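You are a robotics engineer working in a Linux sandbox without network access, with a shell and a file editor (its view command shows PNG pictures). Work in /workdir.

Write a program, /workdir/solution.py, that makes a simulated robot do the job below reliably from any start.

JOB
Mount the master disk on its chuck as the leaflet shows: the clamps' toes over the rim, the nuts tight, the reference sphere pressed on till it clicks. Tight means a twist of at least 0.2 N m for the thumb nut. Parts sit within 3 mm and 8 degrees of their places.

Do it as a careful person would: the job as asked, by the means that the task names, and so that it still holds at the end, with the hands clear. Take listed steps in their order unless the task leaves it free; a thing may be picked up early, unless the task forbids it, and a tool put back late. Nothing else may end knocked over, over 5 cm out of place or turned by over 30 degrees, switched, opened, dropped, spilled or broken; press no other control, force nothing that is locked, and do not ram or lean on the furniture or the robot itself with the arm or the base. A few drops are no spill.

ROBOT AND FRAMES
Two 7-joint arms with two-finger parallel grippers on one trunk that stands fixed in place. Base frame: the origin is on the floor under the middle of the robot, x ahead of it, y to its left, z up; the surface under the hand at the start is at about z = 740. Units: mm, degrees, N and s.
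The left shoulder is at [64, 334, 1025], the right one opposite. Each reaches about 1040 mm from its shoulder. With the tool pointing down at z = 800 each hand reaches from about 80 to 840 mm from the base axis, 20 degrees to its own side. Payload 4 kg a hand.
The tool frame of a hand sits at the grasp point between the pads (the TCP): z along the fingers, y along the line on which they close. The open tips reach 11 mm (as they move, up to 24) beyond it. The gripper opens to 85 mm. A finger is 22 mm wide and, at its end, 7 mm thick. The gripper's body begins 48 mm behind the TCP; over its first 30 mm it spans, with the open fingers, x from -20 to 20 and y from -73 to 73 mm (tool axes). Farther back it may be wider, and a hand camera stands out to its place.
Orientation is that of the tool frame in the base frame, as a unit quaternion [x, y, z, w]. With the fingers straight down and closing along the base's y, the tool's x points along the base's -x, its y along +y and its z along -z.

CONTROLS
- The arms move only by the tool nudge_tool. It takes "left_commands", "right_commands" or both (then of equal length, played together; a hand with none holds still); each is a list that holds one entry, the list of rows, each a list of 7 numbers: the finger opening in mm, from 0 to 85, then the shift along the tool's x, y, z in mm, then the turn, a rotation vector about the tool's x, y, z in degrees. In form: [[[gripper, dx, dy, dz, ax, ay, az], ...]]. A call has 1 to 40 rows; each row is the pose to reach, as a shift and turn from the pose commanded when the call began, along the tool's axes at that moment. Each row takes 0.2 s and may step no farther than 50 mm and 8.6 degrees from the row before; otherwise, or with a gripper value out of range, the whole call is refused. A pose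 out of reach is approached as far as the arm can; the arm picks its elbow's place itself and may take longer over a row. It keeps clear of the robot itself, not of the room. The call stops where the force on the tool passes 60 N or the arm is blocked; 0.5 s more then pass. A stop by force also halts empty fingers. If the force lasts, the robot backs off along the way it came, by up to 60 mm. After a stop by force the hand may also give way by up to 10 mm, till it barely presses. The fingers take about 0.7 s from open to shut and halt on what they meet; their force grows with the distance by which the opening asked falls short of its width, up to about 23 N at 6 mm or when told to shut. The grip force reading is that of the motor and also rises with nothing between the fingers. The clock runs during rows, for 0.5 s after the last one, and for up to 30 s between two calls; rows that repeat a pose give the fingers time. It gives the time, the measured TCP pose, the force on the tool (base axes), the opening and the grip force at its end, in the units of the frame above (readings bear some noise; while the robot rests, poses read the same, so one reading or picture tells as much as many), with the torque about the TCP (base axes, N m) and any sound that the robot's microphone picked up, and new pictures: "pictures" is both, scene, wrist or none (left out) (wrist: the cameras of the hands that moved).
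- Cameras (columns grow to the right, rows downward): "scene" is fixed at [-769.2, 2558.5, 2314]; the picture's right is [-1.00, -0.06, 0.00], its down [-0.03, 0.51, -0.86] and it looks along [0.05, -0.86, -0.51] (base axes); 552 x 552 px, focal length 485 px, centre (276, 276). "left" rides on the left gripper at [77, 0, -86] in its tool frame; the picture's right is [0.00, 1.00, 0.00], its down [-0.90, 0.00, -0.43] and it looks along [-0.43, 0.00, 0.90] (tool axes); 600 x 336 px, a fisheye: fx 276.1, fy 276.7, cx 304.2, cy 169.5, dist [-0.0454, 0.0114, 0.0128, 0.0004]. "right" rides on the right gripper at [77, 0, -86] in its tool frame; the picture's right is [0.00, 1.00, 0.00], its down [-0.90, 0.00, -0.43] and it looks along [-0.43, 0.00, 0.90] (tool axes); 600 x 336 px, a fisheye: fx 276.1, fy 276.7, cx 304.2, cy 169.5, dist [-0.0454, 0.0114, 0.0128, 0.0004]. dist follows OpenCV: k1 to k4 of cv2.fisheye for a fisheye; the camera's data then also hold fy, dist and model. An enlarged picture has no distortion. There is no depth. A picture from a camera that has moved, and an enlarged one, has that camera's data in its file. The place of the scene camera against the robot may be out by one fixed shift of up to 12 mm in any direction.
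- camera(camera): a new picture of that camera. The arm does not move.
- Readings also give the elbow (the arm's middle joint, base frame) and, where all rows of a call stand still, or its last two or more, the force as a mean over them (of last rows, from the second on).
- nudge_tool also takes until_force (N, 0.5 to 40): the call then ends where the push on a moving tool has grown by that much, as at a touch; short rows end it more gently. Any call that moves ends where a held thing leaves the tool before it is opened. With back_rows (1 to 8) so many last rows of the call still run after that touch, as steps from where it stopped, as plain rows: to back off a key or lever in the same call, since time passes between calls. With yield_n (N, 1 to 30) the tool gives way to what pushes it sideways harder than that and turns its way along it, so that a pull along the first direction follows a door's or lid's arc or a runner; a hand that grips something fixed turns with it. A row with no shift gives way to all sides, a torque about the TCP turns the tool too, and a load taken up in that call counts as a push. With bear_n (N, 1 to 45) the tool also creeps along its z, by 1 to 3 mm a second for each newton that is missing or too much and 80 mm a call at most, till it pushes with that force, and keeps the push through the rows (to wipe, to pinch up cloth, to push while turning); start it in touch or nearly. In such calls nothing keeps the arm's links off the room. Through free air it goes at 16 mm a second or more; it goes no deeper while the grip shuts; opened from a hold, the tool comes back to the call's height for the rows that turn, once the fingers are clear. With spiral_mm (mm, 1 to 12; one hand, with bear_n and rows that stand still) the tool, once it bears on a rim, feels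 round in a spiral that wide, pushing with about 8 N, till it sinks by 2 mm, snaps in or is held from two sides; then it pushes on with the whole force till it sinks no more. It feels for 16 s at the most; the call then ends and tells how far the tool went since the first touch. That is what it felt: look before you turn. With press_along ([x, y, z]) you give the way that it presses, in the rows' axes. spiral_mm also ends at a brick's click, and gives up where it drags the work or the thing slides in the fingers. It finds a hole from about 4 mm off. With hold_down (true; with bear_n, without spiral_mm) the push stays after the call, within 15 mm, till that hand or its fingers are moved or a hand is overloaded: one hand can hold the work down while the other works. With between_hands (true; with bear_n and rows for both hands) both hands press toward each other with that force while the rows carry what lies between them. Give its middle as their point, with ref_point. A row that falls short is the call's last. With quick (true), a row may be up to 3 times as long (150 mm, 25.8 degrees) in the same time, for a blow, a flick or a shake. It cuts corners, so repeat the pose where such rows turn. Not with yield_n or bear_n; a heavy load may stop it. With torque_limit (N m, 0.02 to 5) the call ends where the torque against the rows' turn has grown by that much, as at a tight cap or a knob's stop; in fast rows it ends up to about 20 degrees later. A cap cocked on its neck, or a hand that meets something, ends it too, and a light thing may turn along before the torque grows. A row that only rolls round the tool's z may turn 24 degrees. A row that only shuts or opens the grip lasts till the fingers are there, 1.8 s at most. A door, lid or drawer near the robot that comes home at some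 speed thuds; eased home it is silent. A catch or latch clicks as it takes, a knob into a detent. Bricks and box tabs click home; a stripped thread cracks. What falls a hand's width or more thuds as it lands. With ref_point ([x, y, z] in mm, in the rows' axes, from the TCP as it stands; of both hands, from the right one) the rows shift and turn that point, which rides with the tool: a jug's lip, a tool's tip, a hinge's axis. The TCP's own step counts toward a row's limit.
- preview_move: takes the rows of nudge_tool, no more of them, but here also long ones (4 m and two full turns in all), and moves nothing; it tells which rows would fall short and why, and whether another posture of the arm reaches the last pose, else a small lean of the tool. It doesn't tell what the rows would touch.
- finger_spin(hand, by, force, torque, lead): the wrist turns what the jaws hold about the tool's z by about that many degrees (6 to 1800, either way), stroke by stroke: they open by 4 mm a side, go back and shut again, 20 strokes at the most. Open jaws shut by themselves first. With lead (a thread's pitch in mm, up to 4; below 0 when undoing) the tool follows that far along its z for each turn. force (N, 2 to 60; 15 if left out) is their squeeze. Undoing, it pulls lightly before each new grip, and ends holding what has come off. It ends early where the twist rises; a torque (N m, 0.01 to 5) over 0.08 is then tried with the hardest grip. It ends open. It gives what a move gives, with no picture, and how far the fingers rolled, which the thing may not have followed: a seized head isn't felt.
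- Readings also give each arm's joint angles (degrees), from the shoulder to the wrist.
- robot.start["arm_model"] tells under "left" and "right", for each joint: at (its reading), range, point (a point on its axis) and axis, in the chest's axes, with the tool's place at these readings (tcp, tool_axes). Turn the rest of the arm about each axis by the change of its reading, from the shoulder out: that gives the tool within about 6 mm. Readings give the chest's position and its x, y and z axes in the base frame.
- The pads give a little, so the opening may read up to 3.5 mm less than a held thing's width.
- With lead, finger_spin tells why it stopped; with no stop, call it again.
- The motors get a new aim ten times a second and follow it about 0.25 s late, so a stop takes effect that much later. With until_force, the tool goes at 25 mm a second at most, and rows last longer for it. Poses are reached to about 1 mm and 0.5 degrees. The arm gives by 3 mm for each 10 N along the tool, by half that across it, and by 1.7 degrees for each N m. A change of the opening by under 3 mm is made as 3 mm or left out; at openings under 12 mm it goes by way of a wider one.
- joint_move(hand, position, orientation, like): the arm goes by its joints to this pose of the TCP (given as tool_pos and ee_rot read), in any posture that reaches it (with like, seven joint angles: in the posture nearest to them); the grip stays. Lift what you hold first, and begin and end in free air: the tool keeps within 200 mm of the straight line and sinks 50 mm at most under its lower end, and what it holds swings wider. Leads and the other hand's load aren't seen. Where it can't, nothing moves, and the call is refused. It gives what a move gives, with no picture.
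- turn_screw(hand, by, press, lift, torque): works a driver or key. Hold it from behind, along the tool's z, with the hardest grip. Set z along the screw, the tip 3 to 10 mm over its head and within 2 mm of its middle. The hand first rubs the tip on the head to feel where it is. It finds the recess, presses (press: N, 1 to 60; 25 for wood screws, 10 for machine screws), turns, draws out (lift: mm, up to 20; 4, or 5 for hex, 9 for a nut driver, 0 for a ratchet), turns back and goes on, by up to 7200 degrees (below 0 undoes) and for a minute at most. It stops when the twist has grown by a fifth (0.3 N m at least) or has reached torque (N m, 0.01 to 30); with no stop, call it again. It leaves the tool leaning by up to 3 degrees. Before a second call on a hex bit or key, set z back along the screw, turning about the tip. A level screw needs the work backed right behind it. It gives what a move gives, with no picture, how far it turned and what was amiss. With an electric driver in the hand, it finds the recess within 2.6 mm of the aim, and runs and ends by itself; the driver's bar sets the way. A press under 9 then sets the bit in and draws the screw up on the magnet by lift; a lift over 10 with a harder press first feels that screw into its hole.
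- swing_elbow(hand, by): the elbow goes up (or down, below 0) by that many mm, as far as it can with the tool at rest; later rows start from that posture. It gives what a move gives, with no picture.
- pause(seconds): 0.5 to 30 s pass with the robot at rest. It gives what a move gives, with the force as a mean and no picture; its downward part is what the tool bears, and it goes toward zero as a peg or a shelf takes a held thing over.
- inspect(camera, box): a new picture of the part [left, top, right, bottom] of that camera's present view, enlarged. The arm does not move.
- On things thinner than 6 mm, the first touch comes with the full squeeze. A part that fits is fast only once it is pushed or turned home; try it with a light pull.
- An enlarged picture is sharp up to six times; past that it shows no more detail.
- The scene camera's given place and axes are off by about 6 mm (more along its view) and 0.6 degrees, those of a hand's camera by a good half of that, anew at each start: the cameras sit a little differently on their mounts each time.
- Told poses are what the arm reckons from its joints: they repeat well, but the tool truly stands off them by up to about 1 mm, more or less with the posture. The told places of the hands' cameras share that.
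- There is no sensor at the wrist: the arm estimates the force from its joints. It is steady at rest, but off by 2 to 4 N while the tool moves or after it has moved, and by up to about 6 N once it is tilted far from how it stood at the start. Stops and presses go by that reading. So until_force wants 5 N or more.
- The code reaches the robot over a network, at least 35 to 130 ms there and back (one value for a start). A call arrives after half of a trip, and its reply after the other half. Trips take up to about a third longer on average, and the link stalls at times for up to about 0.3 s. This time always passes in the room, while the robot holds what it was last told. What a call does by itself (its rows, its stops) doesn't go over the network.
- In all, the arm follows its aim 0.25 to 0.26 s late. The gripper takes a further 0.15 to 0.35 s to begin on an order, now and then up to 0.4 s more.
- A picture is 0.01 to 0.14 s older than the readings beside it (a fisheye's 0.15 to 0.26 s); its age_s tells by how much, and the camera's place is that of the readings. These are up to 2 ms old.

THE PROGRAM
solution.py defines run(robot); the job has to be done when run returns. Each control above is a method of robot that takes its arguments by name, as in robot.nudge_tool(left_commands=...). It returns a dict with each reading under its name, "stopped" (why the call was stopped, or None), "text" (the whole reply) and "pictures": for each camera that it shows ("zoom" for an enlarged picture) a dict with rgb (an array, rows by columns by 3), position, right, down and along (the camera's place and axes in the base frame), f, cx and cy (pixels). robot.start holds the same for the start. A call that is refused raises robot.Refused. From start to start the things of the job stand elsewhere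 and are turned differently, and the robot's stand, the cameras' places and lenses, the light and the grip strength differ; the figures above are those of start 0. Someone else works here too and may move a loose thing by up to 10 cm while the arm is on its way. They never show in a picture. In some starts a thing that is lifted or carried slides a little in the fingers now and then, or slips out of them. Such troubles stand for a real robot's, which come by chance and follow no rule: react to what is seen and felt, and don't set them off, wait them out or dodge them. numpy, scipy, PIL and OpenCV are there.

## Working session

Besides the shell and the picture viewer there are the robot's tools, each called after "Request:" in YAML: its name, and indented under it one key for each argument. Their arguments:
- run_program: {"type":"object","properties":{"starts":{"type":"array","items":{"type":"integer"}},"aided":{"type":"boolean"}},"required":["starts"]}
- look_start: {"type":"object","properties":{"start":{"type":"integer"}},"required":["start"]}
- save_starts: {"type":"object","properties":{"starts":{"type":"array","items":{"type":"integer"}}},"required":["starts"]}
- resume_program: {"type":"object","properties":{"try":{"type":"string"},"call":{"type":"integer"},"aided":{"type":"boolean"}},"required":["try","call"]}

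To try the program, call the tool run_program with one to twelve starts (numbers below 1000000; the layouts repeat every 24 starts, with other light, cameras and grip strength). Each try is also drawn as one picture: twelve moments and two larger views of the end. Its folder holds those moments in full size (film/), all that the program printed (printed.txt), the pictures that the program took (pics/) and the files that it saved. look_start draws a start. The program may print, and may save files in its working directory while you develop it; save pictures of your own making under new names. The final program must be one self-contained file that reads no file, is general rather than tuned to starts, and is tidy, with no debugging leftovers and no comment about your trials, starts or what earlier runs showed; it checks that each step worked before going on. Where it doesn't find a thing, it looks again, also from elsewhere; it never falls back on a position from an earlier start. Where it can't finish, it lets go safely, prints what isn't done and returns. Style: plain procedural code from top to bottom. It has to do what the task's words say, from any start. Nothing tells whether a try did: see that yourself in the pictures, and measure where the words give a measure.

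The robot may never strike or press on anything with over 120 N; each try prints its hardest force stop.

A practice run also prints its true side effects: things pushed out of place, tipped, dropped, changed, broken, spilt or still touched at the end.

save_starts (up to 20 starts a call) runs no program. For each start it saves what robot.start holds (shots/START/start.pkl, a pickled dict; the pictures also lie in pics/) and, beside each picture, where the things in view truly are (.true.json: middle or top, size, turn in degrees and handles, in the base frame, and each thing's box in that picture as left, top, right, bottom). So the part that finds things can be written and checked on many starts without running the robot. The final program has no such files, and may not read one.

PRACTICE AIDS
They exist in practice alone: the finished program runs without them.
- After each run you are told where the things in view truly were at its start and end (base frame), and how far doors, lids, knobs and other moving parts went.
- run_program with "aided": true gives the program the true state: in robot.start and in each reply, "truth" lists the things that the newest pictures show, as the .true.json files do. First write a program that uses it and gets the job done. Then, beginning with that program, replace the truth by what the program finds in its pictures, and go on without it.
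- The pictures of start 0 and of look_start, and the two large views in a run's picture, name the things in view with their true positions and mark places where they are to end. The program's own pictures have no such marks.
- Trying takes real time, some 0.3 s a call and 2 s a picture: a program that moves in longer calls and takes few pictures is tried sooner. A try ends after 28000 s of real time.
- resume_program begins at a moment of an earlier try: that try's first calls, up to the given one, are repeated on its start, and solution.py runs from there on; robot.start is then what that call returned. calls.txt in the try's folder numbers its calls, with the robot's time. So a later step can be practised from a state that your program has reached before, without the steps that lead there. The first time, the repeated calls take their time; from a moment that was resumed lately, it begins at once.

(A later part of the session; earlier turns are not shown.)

```bash
cd /workdir; cat src/a_models.py src/b_vision.py
```

```text
"""Mounts the master disk on its chuck in the leaflet's order: three rests on the pins, the disk on
the rests, three toe clamps on the studs, three thumb nuts, and the reference sphere on the hub.

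The right hand does the work. Parts are found by their colour in a survey of the bench, and measured
by fitting the edges of their shapes to enlarged pictures. Poses are 4 x 4 matrices in the base
frame; a part's origin is the middle of its bore at its foot. Units: mm, degrees, N.
"""
from functools import lru_cache
from itertools import product

import cv2
import numpy as np
from scipy.spatial import ConvexHull, KDTree
from scipy.spatial.transform import Rotation

BENCH = 740.0                            # nominal height of the bench
SHOULDER = np.array([60.0, -333.0, 1025.0])
WRIST = 310.0                            # from the TCP back to the middle of the wrist
REACH = (265.0, 718.0)                   # comfortable distances of the wrist from the shoulder
AREA = (250, 930, -860, -50)             # x and y limits of the search
CELL = 2.0                               # side of a cell of the survey maps
WORK_BOX = [164, 20, 444, 300]           # the part of the hand's picture that holds grip and goal
PLATE_BOX = [154, 0, 454, 290]           # the part of it that holds the whole plate
TIGHT, FIRM, LEAST = 0.3, 0.45, 0.21     # a nut's twist in N m: to stand, at most, and if the fingers slip first
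STROKE = 112.0                           # one turning stroke on a nut
THREAD = 2160.0                          # a nut's way down its stud: six turns of 1 mm
SLANT = 0.12                             # how far the arm bends outward for each mm that it gives under a press
inv = np.linalg.inv


class Setback(Exception):
    """A step didn't work."""


# ---------------------------------------------------------------- geometry

def frame(xyz=(0, 0, 0), turn=(0, 0, 0)):
    """A pose from a position and a rotation vector."""
    pose = np.eye(4)
    pose[:3, :3] = Rotation.from_rotvec(turn, degrees=True).as_matrix()
    pose[:3, 3] = xyz
    return pose


def spin(angle):
    return frame(turn=(0, 0, angle))


def apply(pose, points):
    return np.asarray(points, float) @ pose[:3, :3].T + pose[:3, 3]


def turn_of(pose):
    return Rotation.from_matrix(pose[:3, :3]).as_rotvec(degrees=True)


def heading(vector):
    return np.degrees(np.arctan2(vector[1], vector[0]))


def lean(pose):
    """Angle between a pose's z axis and the vertical."""
    return np.degrees(np.arccos(np.clip(pose[2, 2], -1, 1)))


def at(pose, xyz):
    """The same orientation at another place."""
    out = pose.copy()
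    out[:3, 3] = xyz
    return out


def raised(pose, by):
    return frame((0, 0, by)) @ pose


def downward(xyz, yaw, pitch=0.0):
    """Tool pose with the fingers down. At yaw 0 the camera is on the robot's side; a positive pitch
    lowers the camera's side."""
    return frame(xyz, (0, 0, yaw)) @ frame(turn=(0, 180 - pitch, 0))


HOME = downward((430, -540, BENCH + 330), 0)


# ---------------------------------------------------------------- shapes

def ring(radius, z, n=32):
    a = np.arange(n) * 2 * np.pi / n
    radius *= 1 + (np.pi / n) ** 2 / 3
    return np.c_[radius * np.cos(a), radius * np.sin(a), np.full(n, float(z))]


def turned(*profile, n=32):
    return np.vstack([ring(radius, z, n) for radius, z in profile])


def prism(section, half_width):
    return np.array([(x, y, z) for x, z in section for y in (-half_width, half_width)], float)


def block(xs, ys, zs):
    return np.array([(x, y, z) for x in xs for y in ys for z in zs], float)


def shape(solids, marks=(), step=1.0):
    """A shape made of convex solids (their corner points) and of flat outlines that are dark inside.
    Each edge sample holds: point, direction, both faces' normals, is a crease, is a mark, weight."""
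    samples, planes = [], []

    def add_edge(a, b, normal_1, normal_2, crease, mark):
        length = np.linalg.norm(b - a)
        count = max(1, round(length / step))
        for t in (np.arange(count) + 0.5) / count:
            samples.append([*(a + t * (b - a)), *((b - a) / length), *normal_1, *normal_2,
                            crease, mark, min(1, length / count / step)])

    for corners in solids:
        hull = ConvexHull(corners)
        planes.append(np.unique(hull.equations.round(5), axis=0))
        normals = hull.equations[:, :3]
        for i, (facet, neighbours) in enumerate(zip(hull.simplices, hull.neighbors)):
            for k, j in enumerate(neighbours):
                cosine = normals[i] @ normals[j]
                if j > i and cosine < 0.99999:
                    add_edge(*corners[np.delete(facet, k)], normals[i], normals[j], cosine < 0.85, False)
    for outline in marks:
        for a, b in zip(outline, np.roll(outline, -1, 0)):
            add_edge(a, b, *[(0, 0, 1 if a[2] > 0 else -1)] * 2, True, True)
    return {"edges": np.array(samples), "planes": planes, "solids": solids, "corners": np.vstack(solids)}


PINS = [spin(60 + 120 * k) @ frame((65.5, 0, 15)) for k in range(3)]
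STUDS = [spin(120 * k) @ frame((81, 0, 15)) for k in range(3)]
DISK_SEAT = frame((0, 0, 29))
# The leaflet's steps: each part with its seat in the plate's frame.
STEPS = [*(("rest", pin) for pin in PINS), ("disk", DISK_SEAT), *(("clamp", stud) for stud in STUDS),
         *(("nut", raised(stud, 27)) for stud in STUDS), ("sphere", frame((0, 0, 56)))]


def plate_shape(mounted=()):
    """The chuck plate, as one shape with what is mounted on it."""
    solids = [turned((100, 0), (99.1, 15), n=64)]
    solids += [apply(seat, solid) for kind, seat in mounted for solid in SHAPES[kind]["solids"]]
    rail = ((10.4, 0), (10.4, 2.5), (11.7, 5), (14.4, 5), (14.4, 0))
    for pin, stud in zip(PINS, STUDS):
        solids.append(apply(pin, turned((3.95, 0), (3.95, 7.5), (2.65, 9), n=16)))
        solids.append(apply(stud, turned((2.95, 0), (2.95, 34), (1.95, 35), n=16)))
        for side in (1, -1):
            solids.append(apply(stud, [(x, side * y, z) for x in (-9, 9) for y, z in rail]))
    grooves = [ring(r + 0.55 * side, 15.3, 60)[::side] for r in (19.95, 39.9) for side in (1, -1)]
    return shape(solids, grooves, step=1.5)


def finger_tips_shape():
    """The ends of the open fingers in the tool frame: only their outline as the hand's camera sees it."""
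    corner = [(6 + 5 * np.cos(a), 7.2 + 5 * np.sin(a)) for a in np.radians(np.linspace(0, 90, 5))] + [(11, -12)]
    tips = shape([np.array([(flip * x, side * y, z) for x, z in corner for flip in (1, -1) for y in (42.75, 49.35)])
                  for side in (1, -1)], step=0.7)
    x, y, z = tips["edges"][:, :3].T
    return dict(tips, edges=tips["edges"][(z > -11.9) & ((x < 3) | (z > 7.3)) & ((x < 8.5) | (abs(y) > 42.8))])


def ball(radius, z):
    return turned(*[(radius * np.cos(a), z + radius * np.sin(a)) for a in np.radians(range(-80, 81, 16))], n=20)


SHAPES = {
    "fingers": finger_tips_shape(),
    "leaflet": shape([prism([(0, 0), (1, 0), (141, 265), (142, 265)], 210)], step=6),
    "plate": plate_shape(),
    "rest": shape([turned((10.7, 0), (10.85, 14)), turned((4.85, 14), (4.85, 16.6), (2.1, 24), n=20)]),
    "disk": shape([turned((60, 0), (60, 4.4), (59.7, 5), n=64), turned((14.9, 5), (14.9, 25.8), (14, 27)),
                   turned((3.9, 27), (3.9, 33), (2.85, 35), n=20)]),
    "clamp": shape([prism([(-10.9, 0), (10.9, 0), (10.9, 26.8), (-10.9, 26.8)], 9.75),
                    prism([(-10.9, 19), (-27.7, 19), (-27.7, 22), (-22.8, 26.8), (-10.9, 26.8)], 8)],
                   [ring(3.55, 26.8, 20), ring(3.55, 0, 20)[::-1]]),
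    "nut": shape([turned((12.8, 5.2), (12.45, 15)), turned((8, 0), (8, 5.2), n=24)],
                 [ring(3.2, 15, 20), ring(3.2, 0, 20)[::-1]]),
    "sphere": shape([turned((10.75, 0), (10.8, 14), (3.8, 19.2)), turned((3.9, 19), (3.9, 30), n=20), ball(7.9, 30)]),
}

# For each part: width in the grip, heights over its foot of the finger tips and of the middle of its hold,
# and how far over its seat its foot meets the pin, stud or cones.
PARTS = {
    "rest": {"width": 22, "tips": 3.0, "hold": 7, "entry": 9},
    "disk": {"width": 30, "tips": 8.5, "hold": 16, "entry": 10},
    "clamp": {"width": 20, "tips": 8.5, "hold": 18, "entry": 35},
    "nut": {"width": 26, "tips": 4.0, "hold": 10, "entry": 8},
    "sphere": {"width": 22, "tips": 5.5, "hold": 7, "entry": 8},
}


def resting(kind, turn):
    """A part's pose with this orientation, lying on the plane z = 0 with its hold over the origin."""
    turn = at(turn, 0)
    return at(turn, (*-turn[:2, 2] * PARTS[kind]["hold"], -apply(turn, SHAPES[kind]["corners"])[:, 2].min()))


def hold_point(kind, pose):
    return apply(pose, (0, 0, PARTS[kind]["hold"]))


def near_outline(kind, pose, spots, margin):
    """Which spots lie under a part, or within a margin of it."""
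    sides = ConvexHull(apply(pose, SHAPES[kind]["corners"])[:, :2]).equations
    return (spots @ sides[:, :2].T + sides[:, 2]).max(-1) < margin


def distance_to(thing, pose, points):
    """How far each point is outside a shape, roughly; below 0 inside it."""
    local = apply(inv(pose), points)
    return np.min([(local @ planes[:, :3].T + planes[:, 3]).max(1) for planes in thing["planes"]], 0)


def finger_reach(gap):
    """How far the finger tips stand out beyond the TCP."""
    return 24.3 - 13.3 * (gap / 85) ** 2


@lru_cache
def fingers_shape(gap):
    """The fingers and their links at this opening, in the tool frame."""
    tip, y = finger_reach(gap), gap / 2
    pad = block((-11.5, 11.5), (y - 0.3, y + 7.3), (tip - 38, tip + 1))
    back = block((-10, 10), (y + 7, y + 13), (tip - 45, tip - 6))
    links = np.vstack([block((-14, 14), (y, y + 31), (tip - 41,)), block((-20, 20), (8, 71), (-75, -95))])
    return shape([solid * (1, side, 1) for solid in (pad, back, links) for side in (1, -1)], step=50)


HAND = shape([block((-20, 20), (-43, 43), (-100, -48)), turned((38, -98), (38, -300), n=12),
              block((-56, -20), (-18, 18), (-127, -82)), block((30, 82), (-48, 48), (-177, -128)),
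              prism([(38, -125), (38, -112), (65, -88), (87, -78), (103, -110), (80, -125)], 17)], step=50)


# ---------------------------------------------------------------- measuring in pictures
# A view is a picture's data, with "tool" (the tool's pose), "eye" (the camera's pose) and "covers"
# (shapes and poses of what hides other things in it).

def project(view, points):
    x, y, z = np.moveaxis((points - view["eye"][:3, 3]) @ view["eye"][:3, :3], -1, 0)
    if view.get("model") == "fisheye":
        r = np.hypot(x, y)
        angle = np.arctan2(r, z)
        scale = angle * np.polyval([*view["dist"][::-1], 1], angle ** 2) / np.maximum(r, 1e-9)
    else:
        scale = 1 / np.maximum(z, 1e-3)
    return np.stack([view["cx"] + view["f"] * x * scale,
                     view["cy"] + view.get("fy", view["f"]) * y * scale], -1) - 0.5


def sample(image, pixels):
    pixels = np.clip(pixels, -9, 9999).astype(np.float32)
    return cv2.remap(image, pixels[..., 0], pixels[..., 1], cv2.INTER_LINEAR, borderMode=cv2.BORDER_REPLICATE)


def hidden(points, eye, thing):
    """Which points the thing's solids hide from the eye (all in the thing's frame)."""
    out = np.zeros(len(points), bool)
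    for planes in thing["planes"]:
        start = points @ planes[:, :3].T + planes[:, 3] + 0.12
        slope = (eye - points) @ planes[:, :3].T
        t = -start / np.where(abs(slope) < 1e-9, 1e-9, slope)
        out |= np.where(slope < 0, t, 0).max(1).clip(0) < np.where(slope >= 0, t, 1).min(1).clip(None, 1)
    return out


def visible_edges(view, thing, pose, covers=()):
    """The edge samples that show in the view, with their pixels and their normals in the picture."""
    edges, eye = thing["edges"], view["eye"][:3, 3]
    own_eye = apply(inv(pose), eye)
    front_1 = ((own_eye - edges[:, :3]) * edges[:, 6:9]).sum(1) > 0
    front_2 = ((own_eye - edges[:, :3]) * edges[:, 9:12]).sum(1) > 0
    edges = edges[(front_1 != front_2) | (front_1 & (edges[:, 12] > 0))]
    pixels = project(view, apply(pose, edges[:, :3]))
    edges = edges[((pixels > 5) & (pixels < np.array(view["rgb"].shape[1::-1]) - 6)).all(1)]
    for cover, place in [(thing, pose), *view["covers"], *covers]:
        edges = edges[~hidden(apply(inv(place) @ pose, edges[:, :3]), apply(inv(place), eye), cover)]
    pixels = project(view, apply(pose, edges[:, :3]))
    along = project(view, apply(pose, edges[:, :3] + 0.1 * edges[:, 3:6])) - pixels
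    along /= np.linalg.norm(along, axis=1, keepdims=True) + 1e-12
    return edges, pixels, np.c_[-along[:, 1], along[:, 0]]


def tones(view, blur):
    """The picture blurred, on a scale on which dark and bright edges count alike."""
    key = ("tones", blur)
    if key not in view:
        rgb = view["rgb"].astype(np.float32)
        view[key] = np.sqrt(cv2.GaussianBlur(rgb * (130 / max(np.percentile(rgb, 70), 40)), (0, 0), blur) + 8)
    return view[key]


def match_edges(view, thing, pose, reach, covers=()):
    """Seeks the picture's edge across each visible edge sample, within reach pixels.
    Gives the samples' points, the pixels found, the normals, the weights and the weights' possible sum."""
    edges, pixels, normals = visible_edges(view, thing, pose, covers)
    if len(edges) == 0:
        return edges[:, :3], pixels, normals, np.zeros(0), 0.0
    steps = np.arange(-reach - 2, reach + 2.01, 0.5)
    across = pixels[:, None] + steps[:, None] * normals[:, None]
    along = normals[:, None, ::-1] * (-1, 1)
    profile = np.mean([sample(tones(view, 0.8), across + k * along) for k in range(-2, 3)], 0)
    slope = profile[:, 4:] - profile[:, :-4]
    strength = np.where(edges[:, 13:14] > 0, 1.7 * slope.mean(2).clip(0), np.linalg.norm(slope, axis=2))
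    peaks = (strength[:, 1:-1] >= strength[:, :-2]) & (strength[:, 1:-1] > strength[:, 2:])
    best = (peaks * np.sqrt(strength[:, 1:-1]) * np.exp(-0.5 * (steps[3:-3] / reach) ** 2)).argmax(1)
    before, top, after = (strength[np.arange(len(best)), best + k] for k in range(3))
    offset = steps[best + 3] + 0.25 * ((before - after) / np.minimum(before - 2 * top + after, -1e-9)).clip(-1, 1)
    weights = peaks.any(1) * edges[:, 14] * ((top - 0.2) / 0.5).clip(0, 1)
    return edges[:, :3], pixels + offset[:, None] * normals, normals, weights, edges[:, 14].sum()


def misfit(view, pose, matches):
    points, pixels, normals = matches[:3]
    return ((project(view, apply(pose, points)) - pixels) * normals).sum(1)


def adjust(errors, weights, x, spread, scale):
    """Robust least squares on errors(x), with a prior of the given spread about x = 0."""
    error = errors(x)
    slopes = np.array([(errors(x + 1e-3 * e) - error) / 1e-3 for e in np.eye(len(x))]).T
    prior, step = np.diag(1 / np.square(spread)), np.zeros(len(x))
    for _ in range(5):
        left = error + slopes @ step
        w = weights / (1 + (left / scale) ** 2) ** 2 / (4 * scale) ** 2
        step -= np.linalg.solve(slopes.T @ (slopes * w[:, None]) + prior, slopes.T @ (w * left) + prior @ (x + step))
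    return x + step


def refine(views, thing, guess, spread, covers=(), axes=np.eye(3), reaches=(8, 5, 3, 2, 2)):
    """Fits a shape's pose to the views. spread tells how far it may shift along and turn about the axes.
    Gives the pose and its support: the share of its visible edges that the pictures bear out."""
    def pose(x):
        return at(frame(turn=axes @ x[3:]) @ guess, guess[:3, 3] + axes @ x[:3])

    def errors(x):
        return np.concatenate([misfit(view, pose(x), found) for view, found in zip(views, matches)])

    x = np.zeros(6)
    for reach in reaches:
        matches = [match_edges(view, thing, pose(x), reach, covers) for view in views]
        if min(found[4] for found in matches) < 20:
            return guess, 0.0
        weights = np.concatenate([found[3] for found in matches])
        x = adjust(errors, weights, x, spread, 0.35 * reach)
    return pose(x), float(weights @ (abs(errors(x)) < 1.2) / sum(found[4] for found in matches))


def edge_field(view, blur):
    """Strength and direction of the picture's edges, in a form that can be summed along an outline."""
    key = ("edges", blur)
    if key not in view:
        dy, dx = np.gradient(tones(view, blur) * (2.5 * blur), axis=(0, 1))
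        field = np.dstack([(dx * dx - dy * dy).sum(2), 4 * (dx * dy).sum(2)])
        view[key] = field / ((dx * dx + dy * dy).sum(2) + 1.0)[..., None]
    return view[key]


def search(views, thing, guesses, spans, step, covers=(), axes=np.eye(3)):
    """Slides each guessed pose within spans along the axes; gives each one's best place, the best first."""
    shifts = np.array(list(product(*[np.arange(-limit, limit + 0.01, step) for limit in spans]))) @ axes.T
    pixel = np.linalg.norm(guesses[0][:3, 3] - views[0]["eye"][:3, 3]) / views[0]["f"]
    blur, found = round(max(1.0, 0.45 * step / pixel), 1), []
    for guess in guesses:
        scores = np.zeros(len(shifts))
        for view in views:
            edges, _, normals = visible_edges(view, thing, guess, covers)
            if len(edges) >= 10:
                some = slice(None, None, 1 + len(edges) // 500)
                (nx, ny), weights = normals[some].T, edges[some, 14]
                field = sample(edge_field(view, blur), project(view, apply(guess, edges[some, :3]) + shifts[:, None]))
                agreement = field[..., 0] * (nx * nx - ny * ny) + field[..., 1] * nx * ny
                scores += agreement @ weights / np.sqrt(weights.sum() * len(weights))
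        found.append((scores.max(), frame(shifts[scores.argmax()]) @ guess))
    return [pose for _, pose in sorted(found, key=lambda entry: -entry[0])]


def best_fit(views, thing, guesses, spread, **options):
    return max((refine(views, thing, guess, spread, **options) for guess in guesses), key=lambda fit: fit[1])
```

```bash
cd /workdir; cat src/d_survey.py; cat dev/u3.py
```

```text
# ---------------------------------------------------------------- finding the things

def survey(s, shift=0.0):
    """Takes whole pictures of the bench from six places."""
    set_gap(s, 85)
    s["survey"] = []
    for x, y, pitch in ((375, -600, 0), (530, -600, 5), (660, -600, 18),
                        (660, -330, 18), (530, -330, 5), (385, -330, 0)):
        place = (x, y + shift, BENCH + 310)
        travel(s, downward(place, bearing(place) + 20, pitch))
        view = look(s, None)
        height, width = view["rgb"].shape[:2]
        view["bare"] = s["bare"] = np.median(view["rgb"][:height // 2, width // 5:-width // 5], (0, 1))
        s["survey"].append(view)
    s["fresh"] = True


def ramp(values, none, full):
    return ((values - none) / (full - none)).clip(0, 1)


def colours(view):
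    """How much each pixel has each part's colour, and how much it differs from the bare bench (0 to 1).
    Metal also counts where its glare blinds the camera."""
    rgb = cv2.GaussianBlur(view["rgb"].astype(np.float32), (0, 0), 0.8)
    logs = np.log(rgb / view["bare"] + 0.1)
    red, blue, light = logs[..., 0] - logs[..., 1], logs[..., 2] - logs[..., 1], logs.max(2)
    glare = ramp(rgb[..., :2].min(2), 235, 245)
    gold = np.maximum(ramp(blue, -0.12, -0.32) * ramp(red, 0.6, 0.4), glare)
    maps = {"plate": np.maximum(ramp(blue - red, 0.02, 0.1) * ramp(light, -0.6, -0.4), ramp(rgb[..., 2], 232, 244)),
            "rest": ramp(light, -0.25, -0.6) * ramp(abs(blue - red), 0.9, 0.6),
            "disk": gold, "nut": gold,
            "clamp": ramp(blue - red, 0.55, 0.9),
            "sphere": ramp(red, 0.3, 0.6)}
    rough = np.linalg.norm(np.gradient(logs, axis=(0, 1)), axis=0).max(2)
    maps["clutter"] = np.max([*maps.values(), ramp(rough, 0.04, 0.1)], 0)
    return {name: values.astype(np.float32) for name, values in maps.items()}


def cells():
    """The bench points that the maps' cells stand for."""
    return np.dstack(np.mgrid[AREA[0]:AREA[1]:CELL, AREA[2]:AREA[3]:CELL])


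def bench_maps(s, height):
    """Maps of the colours at a height. A cell counts only as far as all pictures agree on it,
    which leaves out the drawings on the leaflet. At the bench's front, one picture will do."""
    points = np.dstack([cells(), np.full(cells().shape[:2], height)])
    maps, seen = {}, 0
    for view in s["survey"]:
        view["eye"] = view["tool"] @ s["mount"]
        pixels = project(view, points)
        shown = (pixels[..., 1] > 1) & (pixels[..., 1] < view["cy"] + 20) & \
            (np.linalg.norm(pixels - (view["cx"], view["cy"]), axis=2) < 0.98 * view["f"])
        seen = seen + shown
        for name, values in colours(view).items():
            maps[name] = np.minimum(maps.get(name, 1), np.where(shown, sample(values, pixels), 1))
    known = seen >= np.where(points[..., 0] < 400, 1, 2)
    return {name: (values * known).astype(np.float32) for name, values in maps.items()}


def candidates(s, kind):
    """Places where the survey shows a blot of the part's colour and size, the likeliest first.
    Other things are as dark as a rest, but don't stand as free."""
    def mean_over(values, inner, outer):
        radius = np.hypot(*np.mgrid[-outer:outer + 1:CELL, -outer:outer + 1:CELL])
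        kernel = ((radius >= inner) & (radius <= outer)).astype(np.float32)
        return cv2.filter2D(values, -1, kernel / kernel.sum(), borderType=cv2.BORDER_CONSTANT)

    core, halo = {"plate": (96, 110), "disk": (58, 66), "clamp": (10, 26), "nut": (10, 20)}.get(kind, (8, 18))
    fill = mean_over(s["maps"][kind], 0, core) - mean_over(s["maps"][kind], halo, halo + 10)
    crowding = mean_over(s["maps"]["clutter"], halo, halo + 10) * (kind == "rest")
    grid, places = cells(), []
    while fill.max() > 0.25 and len(places) < 8:
        merit = np.where(fill > 0.25, fill - 2 * crowding, -np.inf)
        places.append(grid[np.unravel_index(merit.argmax(), merit.shape)])
        fill[np.linalg.norm(grid - places[-1], axis=2) < halo + 6] = 0
    return places


def surface(s, spots):
    """Height of what a loose part lies on at these spots: the bench, the plate or the mounted disk."""
    radius = np.linalg.norm(spots - s["plate"][:2, 3], axis=-1)
    return s["bench"] + 15 * (radius < 100) + 19 * (radius < 60) * any(kind == "disk" for kind, _ in s["mounted"])


def wipe(s, where, spare=None):
    for name, values in s["maps"].items():
        if name != spare:
            values[where] = 0


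def map_loose_things(s, sought=None):
    """Makes the maps of what lies on the bench. On the plate they show only the colour of a sought part."""
    s["maps"] = bench_maps(s, surface(s, cells()) + 10)
    wipe(s, np.linalg.norm(cells() - s["plate"][:2, 3], axis=2) < 108, spare=sought)
    for kind, seat in s["mounted"]:
        if kind == sought or (kind, sought) == ("disk", "nut"):
            wipe(s, near_outline(kind, s["plate"] @ seat, cells(), 4), spare="clutter")
    if s["leaflet"] is not None:
        x, y = np.moveaxis((cells() - s["leaflet"][:2, 3]) @ s["leaflet"][:2, :2], -1, 0)
        wipe(s, (x > -8) & (abs(y) < 215))


def find_leaflet(s):
    """The pose of the leaflet, which leans back behind the plate, or None."""
    x, y = s["plate"][:2, 3]
    views = [dict(view, eye=view["tool"] @ s["mount"]) for view in s["survey"][1:5]]
    guesses = [frame((x + dx, y + dy, s["bench"])) for dx in (140, 220) for dy in range(-240, 241, 80)]
    guesses = search(views, SHAPES["leaflet"], guesses, (42, 42, 0), 3)
    pose, support = best_fit(views, SHAPES["leaflet"], guesses[:6], (8, 8, 0.1, 0.1, 0.3, 3))
    return pose if support > 0.5 else None


def see_plate(s, centre, turn, distance, pitch):
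    """Looks at the plate near a rough centre. Gives the view, the plate's pose and its support.
    Of the three turns in which it looks alike, the nearest to the known one is taken."""
    point, plate = np.r_[centre, s["bench"] + 15], plate_shape(s["mounted"])
    travel(s, viewpoint(s, point, distance, bearing(point) + turn, pitch))
    view = look(s, PLATE_BOX)
    heights = range(-16, 17, 4) if s["plate"] is None else [0]
    guesses = search([view], plate, [frame((*centre, s["bench"] + dz)) for dz in heights], (30, 30, 0), 2.5)
    pose, _ = best_fit([view], plate, guesses[:2], (9, 9, 9, 0.5, 0.5, 0.01), reaches=(10, 6, 4, 2))
    turns = np.arange(-60, 60, 1.5) + (0 if s["plate"] is None else heading(s["plate"][:3, 0]))
    guesses = search([view], plate, [pose @ spin(turn) for turn in turns], (0, 0, 0), 1.5)
    return view, *best_fit([view], plate, guesses[:2], (3, 3, 3, 0.5, 0.5, 2), reaches=(4, 3, 2, 2))


def match_fingers(view):
    """The edges of the open fingers in a view, or None where they don't stand out."""
    view, axes = dict(view, covers=[]), view["eye"][:3, :3]
    guesses = [frame(depth * axes[:, 2]) @ view["tool"] for depth in range(-18, 19, 3)]
    guesses = search([view], SHAPES["fingers"], guesses, (15, 15, 0), 0.8, axes=axes)
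    pose, support = best_fit([view], SHAPES["fingers"], guesses[:3], (4, 4, 4, 0.3, 0.3, 0.3))
    return match_edges(view, SHAPES["fingers"], pose, 2) if support > 0.8 else None


def calibrate(s, centre):
    """Looks at the plate from all round, and solves for its pose and the camera's true mount, from
    the plate and the finger tips together. Gives False where there is no plate."""
    sights, fingers = [], []
    for turn, distance, pitch in ((25, 240, 20), (115, 280, 0), (205, 240, 0), (295, 250, 0)):
        view, pose, support = see_plate(s, centre, turn, distance, pitch)
        if support > 0.6:
            sights.append((view, pose, match_edges(view, SHAPES["plate"], pose, 2)))
            centre = pose[:2, 3]
        elif not sights:
            return False
        matches = match_fingers(view)
        if matches:
            fingers.append((view, matches))
    if len(sights) < 3 or not fingers:
        return False
    first = frame((*centre, BENCH), (0, 0, heading(sights[0][1][:3, 0])))
    likes = [spin(120 * round(heading((inv(first) @ pose)[:3, 0]) / 120)) for _, pose, _ in sights]

    def unpack(x):
        mount, *arm_errors = [frame(part[:3], part[3:]) for part in x[4:].reshape(-1, 6)]
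        return frame(x[:3]) @ first @ spin(x[3]), mount @ s["mount"], arm_errors

    def errors(x):
        plate, mount, arm_errors = unpack(x)
        return np.concatenate([misfit(dict(view, eye=view["tool"] @ off @ mount), plate @ like, matches)
                               for (view, _, matches), like, off in zip(sights, likes, arm_errors)] +
                              [misfit(dict(view, eye=mount), np.eye(4), matches) for view, matches in fingers])

    spread = np.r_[9, 9, 9, 3, 5, 5, 5, 0.6, 0.6, 0.6, np.tile([0.25] * 3 + [0.08] * 3, len(sights))]
    x, weights = np.zeros(len(spread)), np.concatenate([entry[-1][3] for entry in sights + fingers])
    for scale in (30, 10, 3, 1, 0.6, 0.6):
        x = adjust(errors, weights, x, spread, scale)
    if np.median(abs(errors(x))) > 0.7:
        return False
    s["plate"], s["mount"], _ = unpack(x)
    s["bench"] = s["plate"][2, 3]
    return True


def begin(robot):
    """The state at the start, with the camera's mount as it is told."""
    s = {"robot": robot, "reply": robot.start, "gap": 85.0, "bench": BENCH, "plate": None, "leaflet": None,
         "clear": 74.0, "held": None, "grip": None, "lie": None, "mounted": [], "heard": "", "bare": None,
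         "bumps": [], "failed": [], "posture": list(robot.start["right_joint angles"])}
    told = robot.start["pictures"]["right"]
    axes = Rotation.from_matrix(np.c_[told["right"], told["down"], told["along"]])
    s["mount"] = inv(tool_pose(s)) @ frame(told["position"], axes.as_rotvec(degrees=True))
    return s


def park_left_hand(s):
    """Moves the left hand to its own side, out of the way."""
    pose = tool_pose(s, "left")
    shift = apply(inv(pose), (420, 260, BENCH + 330))
    rows = [[85.0, *(shift * k / 12).tolist(), 0, 0, 0] for k in range(1, 13)]
    call(s, "nudge_tool", left_commands=[rows])


def find_plate(s):
    for shift in (0, 60):
        survey(s, shift)
        s["maps"] = bench_maps(s, BENCH + 15)
        for centre in candidates(s, "plate")[:3]:
            if calibrate(s, centre):
                s["leaflet"] = find_leaflet(s)
                map_loose_things(s)
                s["there at first"] = s["maps"]["clutter"] > 0.5
                return
    raise Setback("the chuck plate isn't to be seen")


def look_again(s, kind, shift=0.0):
    """Surveys the bench afresh for a part, and follows the plate if that has been shifted."""
    survey(s, shift)
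    s["maps"] = bench_maps(s, s["bench"] + 15)
    for centre in [*candidates(s, "plate")[:1], s["plate"][:2, 3]]:
        _, pose, support = see_plate(s, centre, 25, 240, 20)
        if support > 0.5:
            if np.linalg.norm((pose - s["plate"])[:2, 3]) > 1.2 or abs(turn_of(inv(s["plate"]) @ pose)[2]) > 0.6:
                s["plate"] = frame((*pose[:2, 3], s["bench"]), (0, 0, heading(pose[:3, 0])))
            break
    map_loose_things(s, kind)
    set_gap(s, 50)


import sys,glob,pickle
exec(''.join(open(f).read() for f in sorted(glob.glob('/workdir/src/[a-r]_*.py'))))
from PIL import Image
def load(d):
    L=pickle.load(open(d+'/log.pkl','rb'))
    for v in L['log']:
        v['rgb']=cv2.imdecode(v['rgb'],1); v['covers']=[(fingers_shape(round(v['gap'])),v['tool'])]
    return L
def state(L,v): return dict(bench=L['bench'],plate=v['plate'],leaflet=L['leaflet'],mount=L['mount'],mounted=v['mounted'],bumps=[],failed=[],fresh=True)
if __name__=='__main__':
    rows=[]
    for st,spot in ((27,(487,-396)),(36,(484,-504))):
        L=load(f'/workdir/runs/040_start{st}'); fish=[v for v in L['log'] if v.get('model')=='fisheye']
        for k in (3,2,1):
            s=state(L,fish[-1]); s['survey']=fish[len(fish)-6*k:][:6]; map_loose_things(s,'sphere')
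            near=np.linalg.norm(cells()-spot,axis=2)<8; print(st,k,'mean',s['maps']['sphere'][near].mean().round(2),'max',s['maps']['sphere'][near].max().round(2),candidates(s,'sphere'))
        ims=[]
        for v in s['survey']:
            p=project(v,np.array([*spot,752.])).round().astype(int); im=np.pad(v['rgb'],((40,40),(40,40),(0,0)))
            c=im[max(p[1]+15,0):p[1]+65,max(p[0]+15,0):p[0]+65]; ims.append(cv2.resize(c,(200,200),interpolation=cv2.INTER_CUBIC) if c.size else np.zeros((200,200,3),np.uint8))
        rows.append(np.hstack(ims))
    L=load('/workdir/runs/040_start43'); ims=[]
    for i in (123,125,142):
        v=L['log'][i]; s=state(L,v); pose=max([f for f in L['log'][123 if i<140 else 140]['fits'] if f[0]=='sphere'],key=lambda f:f[2])[1]
        body=SHAPES['sphere']['solids'][0]; core=apply(pose,0.6*body+0.4*body.mean(0))
        print(i,'colour',sample(colours(v)['sphere'],project(v,core)[None]).mean(),'buried',np.any([distance_to(t,p,core)<0 for t,p in chuck_shapes(s)],0).mean(),'sup',max(f[2] for f in v['fits']))
        ims.append(cv2.resize(v['rgb'],(400,400)))
    Image.fromarray(np.vstack(rows+[np.hstack(ims)])).save('/workdir/pics/m1.png')
```

```bash
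cd /workdir; cat src/e_pick.py
```

```text
# ---------------------------------------------------------------- picking up
# A loose part's pose is its place, a frame on the surface under its hold, times its lie in that.

def mounted_shapes(s):
    return [(SHAPES[kind], s["plate"] @ seat) for kind, seat in s["mounted"]]


def chuck_shapes(s):
    return [(SHAPES["plate"], s["plate"]), *mounted_shapes(s)]


def chuck_points(s):
    return np.vstack([apply(place, thing["edges"][::3, :3]) for thing, place in chuck_shapes(s)])


def leaflet_points(s):
    if s["leaflet"] is None:
        return np.zeros((0, 3))
    return apply(s["leaflet"], [(0.53 * z, y, z) for z in range(0, 266, 5) for y in range(-210, 211, 6)])


def obstacles(s, kind=None, pose=None):
    """Points on everything that the hand must not touch, but for the part that it is to take."""
    spots = cells()[s["maps"]["clutter"] > 0.5]
    if kind:
        spots = spots[~near_outline(kind, pose, spots, 7)]
    points = [np.c_[spots, np.full(len(spots), s["bench"] + height)] for height in (8, 27)]
    return np.vstack([*points, chuck_points(s), leaflet_points(s), *s["bumps"]])


def clearance(tool, gap, points):
    """How far the hand at this pose stays from the points."""
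    near = points[np.linalg.norm(apply(inv(tool), points)[:, :2], axis=1) < 125]
    return min(distance_to(thing, tool, near).min(initial=50) for thing in (fingers_shape(round(gap)), HAND))


def rating(tool, gap, points):
    """Rates a tool pose by its clearance, and by how well the arm and the wrist reach it. 0 is the best."""
    turn, room = yaw_of(tool) - bearing(tool[:3, 3]), clearance(tool, gap, points)
    return min(room - 8, 0) + 4 * min(room - 1, 0) - 1.5 * max(overreach(tool), overreach(raised(tool, 65))) - \
        3 * (not 15 < turn < 335) - 0.004 * abs(turn - 50)


def place_and_lie(kind, pose):
    """Splits a loose part's pose. A part that isn't upright has its top toward the place's x."""
    if lean(pose) < (35 if kind == "disk" else 4):
        return pose, np.eye(4)
    if lean(pose) < 170:
        turn = heading(pose[:3, 2])
    else:
        turn = heading(-pose[:3, 0]) if kind == "clamp" else bearing(pose[:3, 3]) - 90
    lie = resting(kind, spin(-turn) @ pose)
    return pose @ inv(lie), lie


def span(kind, lie, yaw):
    """Where the fingers meet a part with the tool at this yaw: the middle, the width, and a penalty
    unless they meet it at its sides."""
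    axis = spin(yaw)[:3, 1] @ lie[:3, :3]
    if abs(axis[1]) > 0.99 if kind == "clamp" else abs(axis[2]) < 0.1:
        return np.zeros(3), PARTS[kind]["width"], 0
    along = apply(lie, SHAPES[kind]["corners"]) @ spin(yaw)[:3, 1]
    return spin(yaw)[:3, 1] * (along.min() + along.max()) / 2, np.ptp(along), 4 if abs(axis).max() > 0.98 else 14


def grasp(spot, yaw, pitch, width, aside=0.0):
    """Tool pose that has the shut finger tips down to a spot. Leaning pads have their lower corner on it;
    aside moves the spot across the pads."""
    tool, slope = downward((0, 0, 0), yaw, pitch), np.sin(np.radians(pitch))
    off_centre = np.clip(pitch / 5 + aside, -6, 6)
    height = 5 + 6 * abs(slope) - off_centre * slope
    return spot @ at(tool, (0, 0, height) - apply(tool, (off_centre, 0, finger_reach(width) - 5)))


def tip_corners(tool, width):
    return apply(tool, block((-11, 11), (-width / 2 - 8, width / 2 + 8), (finger_reach(width),)))


def likeness_to_failed(s, tool, width):
    """Grows the nearer the finger tips come to where they were in the grasps that have failed."""
    corners = tip_corners(tool, width)
    return sum(max(0, 15 - KDTree(failed).query(corners)[0].max()) for failed in s["failed"])


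def righting_grasp(kind, place, lie):
    """Tool pose that takes a lying part so that a swing of the wrist stands it up, or lays it down if it
    is upside down. Gives the part's lie after that swing, too."""
    swing = lean(lie) if lean(lie) < 105 else lean(lie) - 90
    pitch, after = min(45, swing / 2), resting(kind, frame(turn=(0, -swing, 0)) @ lie)
    pinch = hold_point(kind, np.eye(4))
    for pose, angle in ((lie, pitch), (after, swing - pitch)):
        pinch += pose[2, :3] * max(0, 7.7 + 6 * np.sin(np.radians(angle)) - apply(pose, pinch)[2])
    middle, width, _ = span(kind, lie, 180)
    tool = downward(apply(lie, pinch) + middle, 180, pitch)
    return place @ tool @ frame((0, 0, 5 - finger_reach(width))), after


def holding_pose(kind, grip, seat):
    """Tool pose that has a part on a seat. A round part is turned as suits the wrist."""
    tool = seat @ inv(grip)
    if kind == "clamp":
        return tool
    turn = 180 + STROKE / 2 if kind == "nut" else 50
    return seat @ spin(bearing(seat[:3, 3]) + turn - yaw_of(tool)) @ inv(grip)


def seat_rating(s, kind, grip, seat):
    """Rates a grip by how well the hand can mount the part with it."""
    seat = s["plate"] @ seat
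    tools = [holding_pose(kind, grip, seat)]
    if kind == "nut":
        tools.append(seat @ spin(-STROKE) @ inv(seat) @ tools[0])
    return min(rating(tool, 40, leaflet_points(s)) for tool in tools)


def plan_grasp(s, kind, pose, seat):
    """The best way to take a part. Its "lie" tells how the part has to be set down next, or is None if
    it can be mounted in this grip. The chuck's place is known exactly, so touching it weighs most."""
    (place, lie), points, plans = place_and_lie(kind, pose), obstacles(s, kind, pose), []
    upright, lifts, chuck = lean(lie) < 1, (0, 6) if kind == "clamp" else (0,), chuck_points(s)
    for yaw in range(0, 360, 15):
        middle, width, penalty = span(kind, lie, yaw)
        for pitch, lift, aside in product((0, 10, -10, 18, -18, 28, -28, 40, -40, -50), lifts, (0, 6, -6)):
            tips = lift + (PARTS[kind]["tips"] if upright else 3)
            tool = grasp(place @ frame(middle + (0, 0, tips)), yaw, pitch, width, aside)
            if overreach(tool) > 25 or (aside and abs(pitch) > 20):
                continue
            score = rating(tool, width + 10, points) + 8 * min(clearance(tool, width + 10, chuck) - 2, 0) - \
                abs(pitch) / 6 - (lift + abs(aside)) / 2 - penalty
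            plans.append((score - 7, tool, width, lie))
            if upright and penalty == 0 and aside == 0 and abs(pitch) < 20:
                plans.append((score + seat_rating(s, kind, inv(tool) @ pose, seat), tool, width, None))
    (tool, after), (_, width, penalty) = righting_grasp(kind, place, lie), span(kind, lie, 180)
    if not upright and penalty < 10 and abs(yaw_of(tool) - bearing(place[:3, 3]) - 90) < 30 and place[0, 3] > 400:
        plans.append((rating(tool, width + 10, points), tool, width, after))
    if not plans:
        raise Setback(f"the {kind} is out of reach")
    best = max(plans, key=lambda plan: plan[0] - likeness_to_failed(s, *plan[1:3]))
    return dict(zip(("score", "tool", "width", "lie"), best), pose=pose)


def is_loose_part(s, view, kind, pose):
    """Whether a fitted shape has the part's colour and lies free, neither in the bench nor in the chuck."""
    body, corners = SHAPES[kind]["solids"][0], apply(pose, SHAPES[kind]["corners"])
    core = apply(pose, 0.6 * body + 0.4 * body.mean(0))
    buried = np.any([distance_to(thing, place, core) < 0 for thing, place in chuck_shapes(s)], 0)
    return sample(colours(view)[kind], project(view, core)[None]).mean() > 0.3 and buried.mean() < 0.1 and \
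        corners[:, 2].min() > surface(s, corners[:, :2]).min() - 2.5


def fit_nearby(s, view, kind, guesses):
    """Fits a loose part at the height and tilt of the guessed poses. The disk may also lean on its pad."""
    thing, covers = SHAPES[kind], chuck_shapes(s)
    spread, reaches = ((4, 4, 4, 6, 6, 0.01), (20, 14, 8, 5, 3, 2, 2)) if kind == "disk" else \
        ((4, 4, 0.4, 0.3, 0.3, 8), (6, 4, 3, 2, 2))
    guesses = search([view], thing, guesses, (15, 15, 0), 1.25, covers)
    pose, support = best_fit([view], thing, guesses[:3], spread, covers=covers, reaches=reaches)
    return pose, support if is_loose_part(s, view, kind, pose) else 0.0


def fit_any_way(s, views, kind, spot):
    """Fits a loose part near a spot in two views, however it lies."""
    thing, covers, fits = SHAPES[kind], chuck_shapes(s), []
    base = frame((*spot, surface(s, spot + ring(12, 0, 8)[:, :2]).max() + 5))
    sight = base[:3, 3] - views[0]["eye"][:3, 3]
    axes = np.c_[np.eye(3)[:, :2], sight / np.linalg.norm(sight)]
    for tilt in {"disk": np.arange(0, 36, 7), "clamp": np.arange(0, 181, 22.5)}.get(kind, np.arange(0, 181, 15)):
        yaws = range(0, 360, 15 if kind == "clamp" or tilt % 180 else 360)
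        rolls = range(0, 360, 45 if kind == "clamp" and tilt % 180 else 360)
        guesses = [base @ resting(kind, spin(yaw) @ frame(turn=(0, tilt, 0)) @ spin(roll))
                   for yaw, roll in product(yaws, rolls)]
        guesses = search(views[:1], thing, guesses, (20, 20, 0), 2.5, covers)[:len(guesses) // 12 + 3]
        for guess in search(views, thing, guesses, (2, 2, 30), 2, covers, axes)[:3]:
            fits.append(refine(views, thing, guess, (4, 4, 4, 9, 9, 9), covers, reaches=(12, 8, 5, 3, 2, 2)))
    fits.sort(key=lambda fit: -fit[1])
    return next((fit for fit in fits[:6] if is_loose_part(s, views[0], kind, fit[0])), (None, 0.0))


def hover(s, point, pitches=(0, 12, 24, 36, 45), turns=(50, 20, 90, 310)):
    """Points the hand at a point from above, leaning no more than it has to."""
    points, poses = leaflet_points(s), []
    for pitch, turn in product(pitches, turns):
        pose = downward(point, bearing(point) + turn, pitch)
        poses.append(pose @ frame((0, 0, (above(s, pose) - pose)[2, 3] / pose[2, 2])))
    travel(s, max(poses, key=lambda pose: min(clearance(pose, 50, points), 15) - overreach(pose)))


def see_part(s, kind, spot):
    """The pose of a loose part near a spot, or None. One view will do for a part that plainly stands as
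    usual. A thing that has been there from the first must be a very good likeness."""
    point = np.r_[spot, surface(s, spot)]
    hover(s, point + (0, 0, 10))
    view = look(s)
    for tilt in (0, 100) if kind == "sphere" else (0,):
        lie = raised(resting(kind, frame(turn=(0, tilt, 0))), 5 * (kind == "disk"))
        yaws = range(0, 360, 10 if tilt or kind == "clamp" else 360)
        pose, support = fit_nearby(s, view, kind, [frame(point, (0, 0, yaw)) @ lie for yaw in yaws])
        if support > 0.8:
            return pose
    nearby = point + np.array(list(product(range(-15, 16, 3), range(-15, 16, 3), [10])))
    if sample(colours(view)[kind], project(view, nearby)[None]).mean() < 0.12:
        return None
    hover(s, point + (0, 0, 10), (0, -12, -24, -36, -48), (180, 140, 220))
    pose, support = fit_any_way(s, [view, look(s)], kind, spot)
    if pose is None:
        return None
    old = s["there at first"][np.linalg.norm(cells() - hold_point(kind, pose)[:2], axis=2) < 12]
    return pose if support > (0.68 if old.size == 0 or old.mean() > 0.5 else 0.55) else None


def wanted(s, kind):
    """How many parts of a kind are still to be mounted."""
    return [other for other, _ in STEPS[len(s["mounted"]):]].count(kind)


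def likely_spots(s, kind):
    """Where to look for a part. One that has fallen on the plate comes first. A nut doesn't stand out
    on the disk, so all of that is searched when a nut is missing."""
    spots = candidates(s, kind)
    if kind == "nut" and s["fresh"] and len(spots) < wanted(s, kind):
        spots += list(apply(s["plate"], ring(38, 0, 8))[:, :2])
    return sorted(spots, key=lambda spot: surface(s, spot) == s["bench"])


def find_part(s, kind, seat, known):
    """Finds a loose part and plans its grasp, looking afresh where it isn't at the expected place.
    Gives None if it isn't to be seen from anywhere."""
    for shift in (None, 40, -40):
        if shift is not None:
            look_again(s, kind, shift)
        plans = []
        for spot in known or likely_spots(s, kind):
            pose = see_part(s, kind, spot)
            if pose is not None:
                plans.append(plan_grasp(s, kind, pose, seat))
                good_enough = -22 if surface(s, spot) == s["bench"] else -40
                if plans[-1]["score"] > good_enough or len(plans) == wanted(s, kind):
                    break
            elif not s["fresh"]:
                break
        if plans:
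            return max(plans, key=lambda plan: plan["score"])
        known = []
    return None


def pick(s, kind, plan):
    """Takes a part as planned, after a last look from close by, and lifts it."""
    travel(s, above(s, plan["tool"]))
    pose, support = fit_nearby(s, look(s), kind, [plan["pose"]])
    if support < 0.5 or np.linalg.norm((inv(plan["pose"]) @ pose - np.eye(4))[:3] * (20, 20, 20, 1)) > 9:
        raise Setback(f"the {kind} isn't where it was")
    tool, (place, lie) = pose @ inv(plan["pose"]) @ plan["tool"], place_and_lie(kind, pose)
    set_gap(s, plan["width"] + 10)
    go(s, frame(place[:3, 2] * max(30, apply(lie, SHAPES[kind]["corners"])[:, 2].max())) @ tool, step=15)
    if lower(s, raised(tool, 3), 10) > 0:
        s["failed"].append(tip_corners(tool, plan["width"]))
        raise Setback(f"the fingers met something above the {kind}")
    set_gap(s, 0)
    if opening(s) < 10 or (plan["lie"] is None and not -4.5 < opening(s) - plan["width"] < 2):
        s["failed"].append(tip_corners(tool, plan["width"]))
        set_gap(s, plan["width"] + 10)
        raise Setback(f"the fingers didn't close on the {kind}")
    s["held"], s["grip"], s["lie"] = kind, inv(tool_pose(s)) @ pose, lie if plan["lie"] is None else plan["lie"]
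    s["grip"][1, 3] = (inv(tool) @ pose)[1, 3]
    wipe(s, near_outline(kind, pose, cells(), 8))
    s["there at first"][near_outline(kind, pose, cells(), 8)] = False
    s["fresh"], s["bumps"], s["failed"] = False, [], []
    rise(s)


def free_place(s):
    """The place on the bench that leaves most room to set the held part down and to take it again."""
    kind, lie, points = s["held"], s["lie"], obstacles(s)
    spots = np.array([(x, y) for x in range(420, 641, 20) for y in range(-700, -199, 20)])
    spots = spots[surface(s, spots) == s["bench"]]
    room = KDTree(points[:, :2]).query(spots)[0] - (45 if kind == "disk" else 0)
    merits = np.minimum(room, 100) - np.linalg.norm(spots - (500, -560), axis=1) / 10
    any_turn = kind != "clamp" and lean(lie) < 1 and lean(s["grip"]) > 135
    options = []
    for i in np.argsort(-merits)[:30:3]:
        for turn in range(0, 360, 45) if any_turn else (-90, -75, -105):
            place = frame((*spots[i], s["bench"]), (0, 0, bearing(spots[i]) + turn))
            tools = [place @ lie @ inv(s["grip"])] + ([righting_grasp(kind, place, lie)[0]] if lean(lie) > 1 else [])
            options.append((min(rating(tool, 60, points) for tool in tools) + merits[i] / 10, place))
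    return max(options, key=lambda option: option[0])[1]


def let_go(s):
    s["held"] = None
    set_gap(s, opening(s) + 12)
    rise(s)


def set_down(s):
    """Sets the held part down at a free place, and gives that."""
    place = free_place(s)
    goal = place @ s["lie"] @ inv(s["grip"])
    travel(s, above(s, goal))
    if lower(s, raised(goal, 10), 12) > 5:
        s["bumps"].append(place[None, :3, 3])
        raise Setback(f"the place for the {s['held']} isn't free")
    lower(s, goal, 6)
    let_go(s)
    return place


def fetch(s, kind, seat):
    """Ends with a part in a grip that can mount it, or gives False if there is none. A part that isn't
    upright, or that the hand reaches badly, is first moved to a free place and stood up there."""
    known = []
    for _ in range(8):
        set_gap(s, 50)
        plan = find_part(s, kind, seat, known)
        if plan is None:
            return False
        pick(s, kind, plan)
        if plan["lie"] is None:
            return True
        known = [set_down(s)[:2, 3]]
    raise Setback(f"the {kind} can't be taken upright")
```

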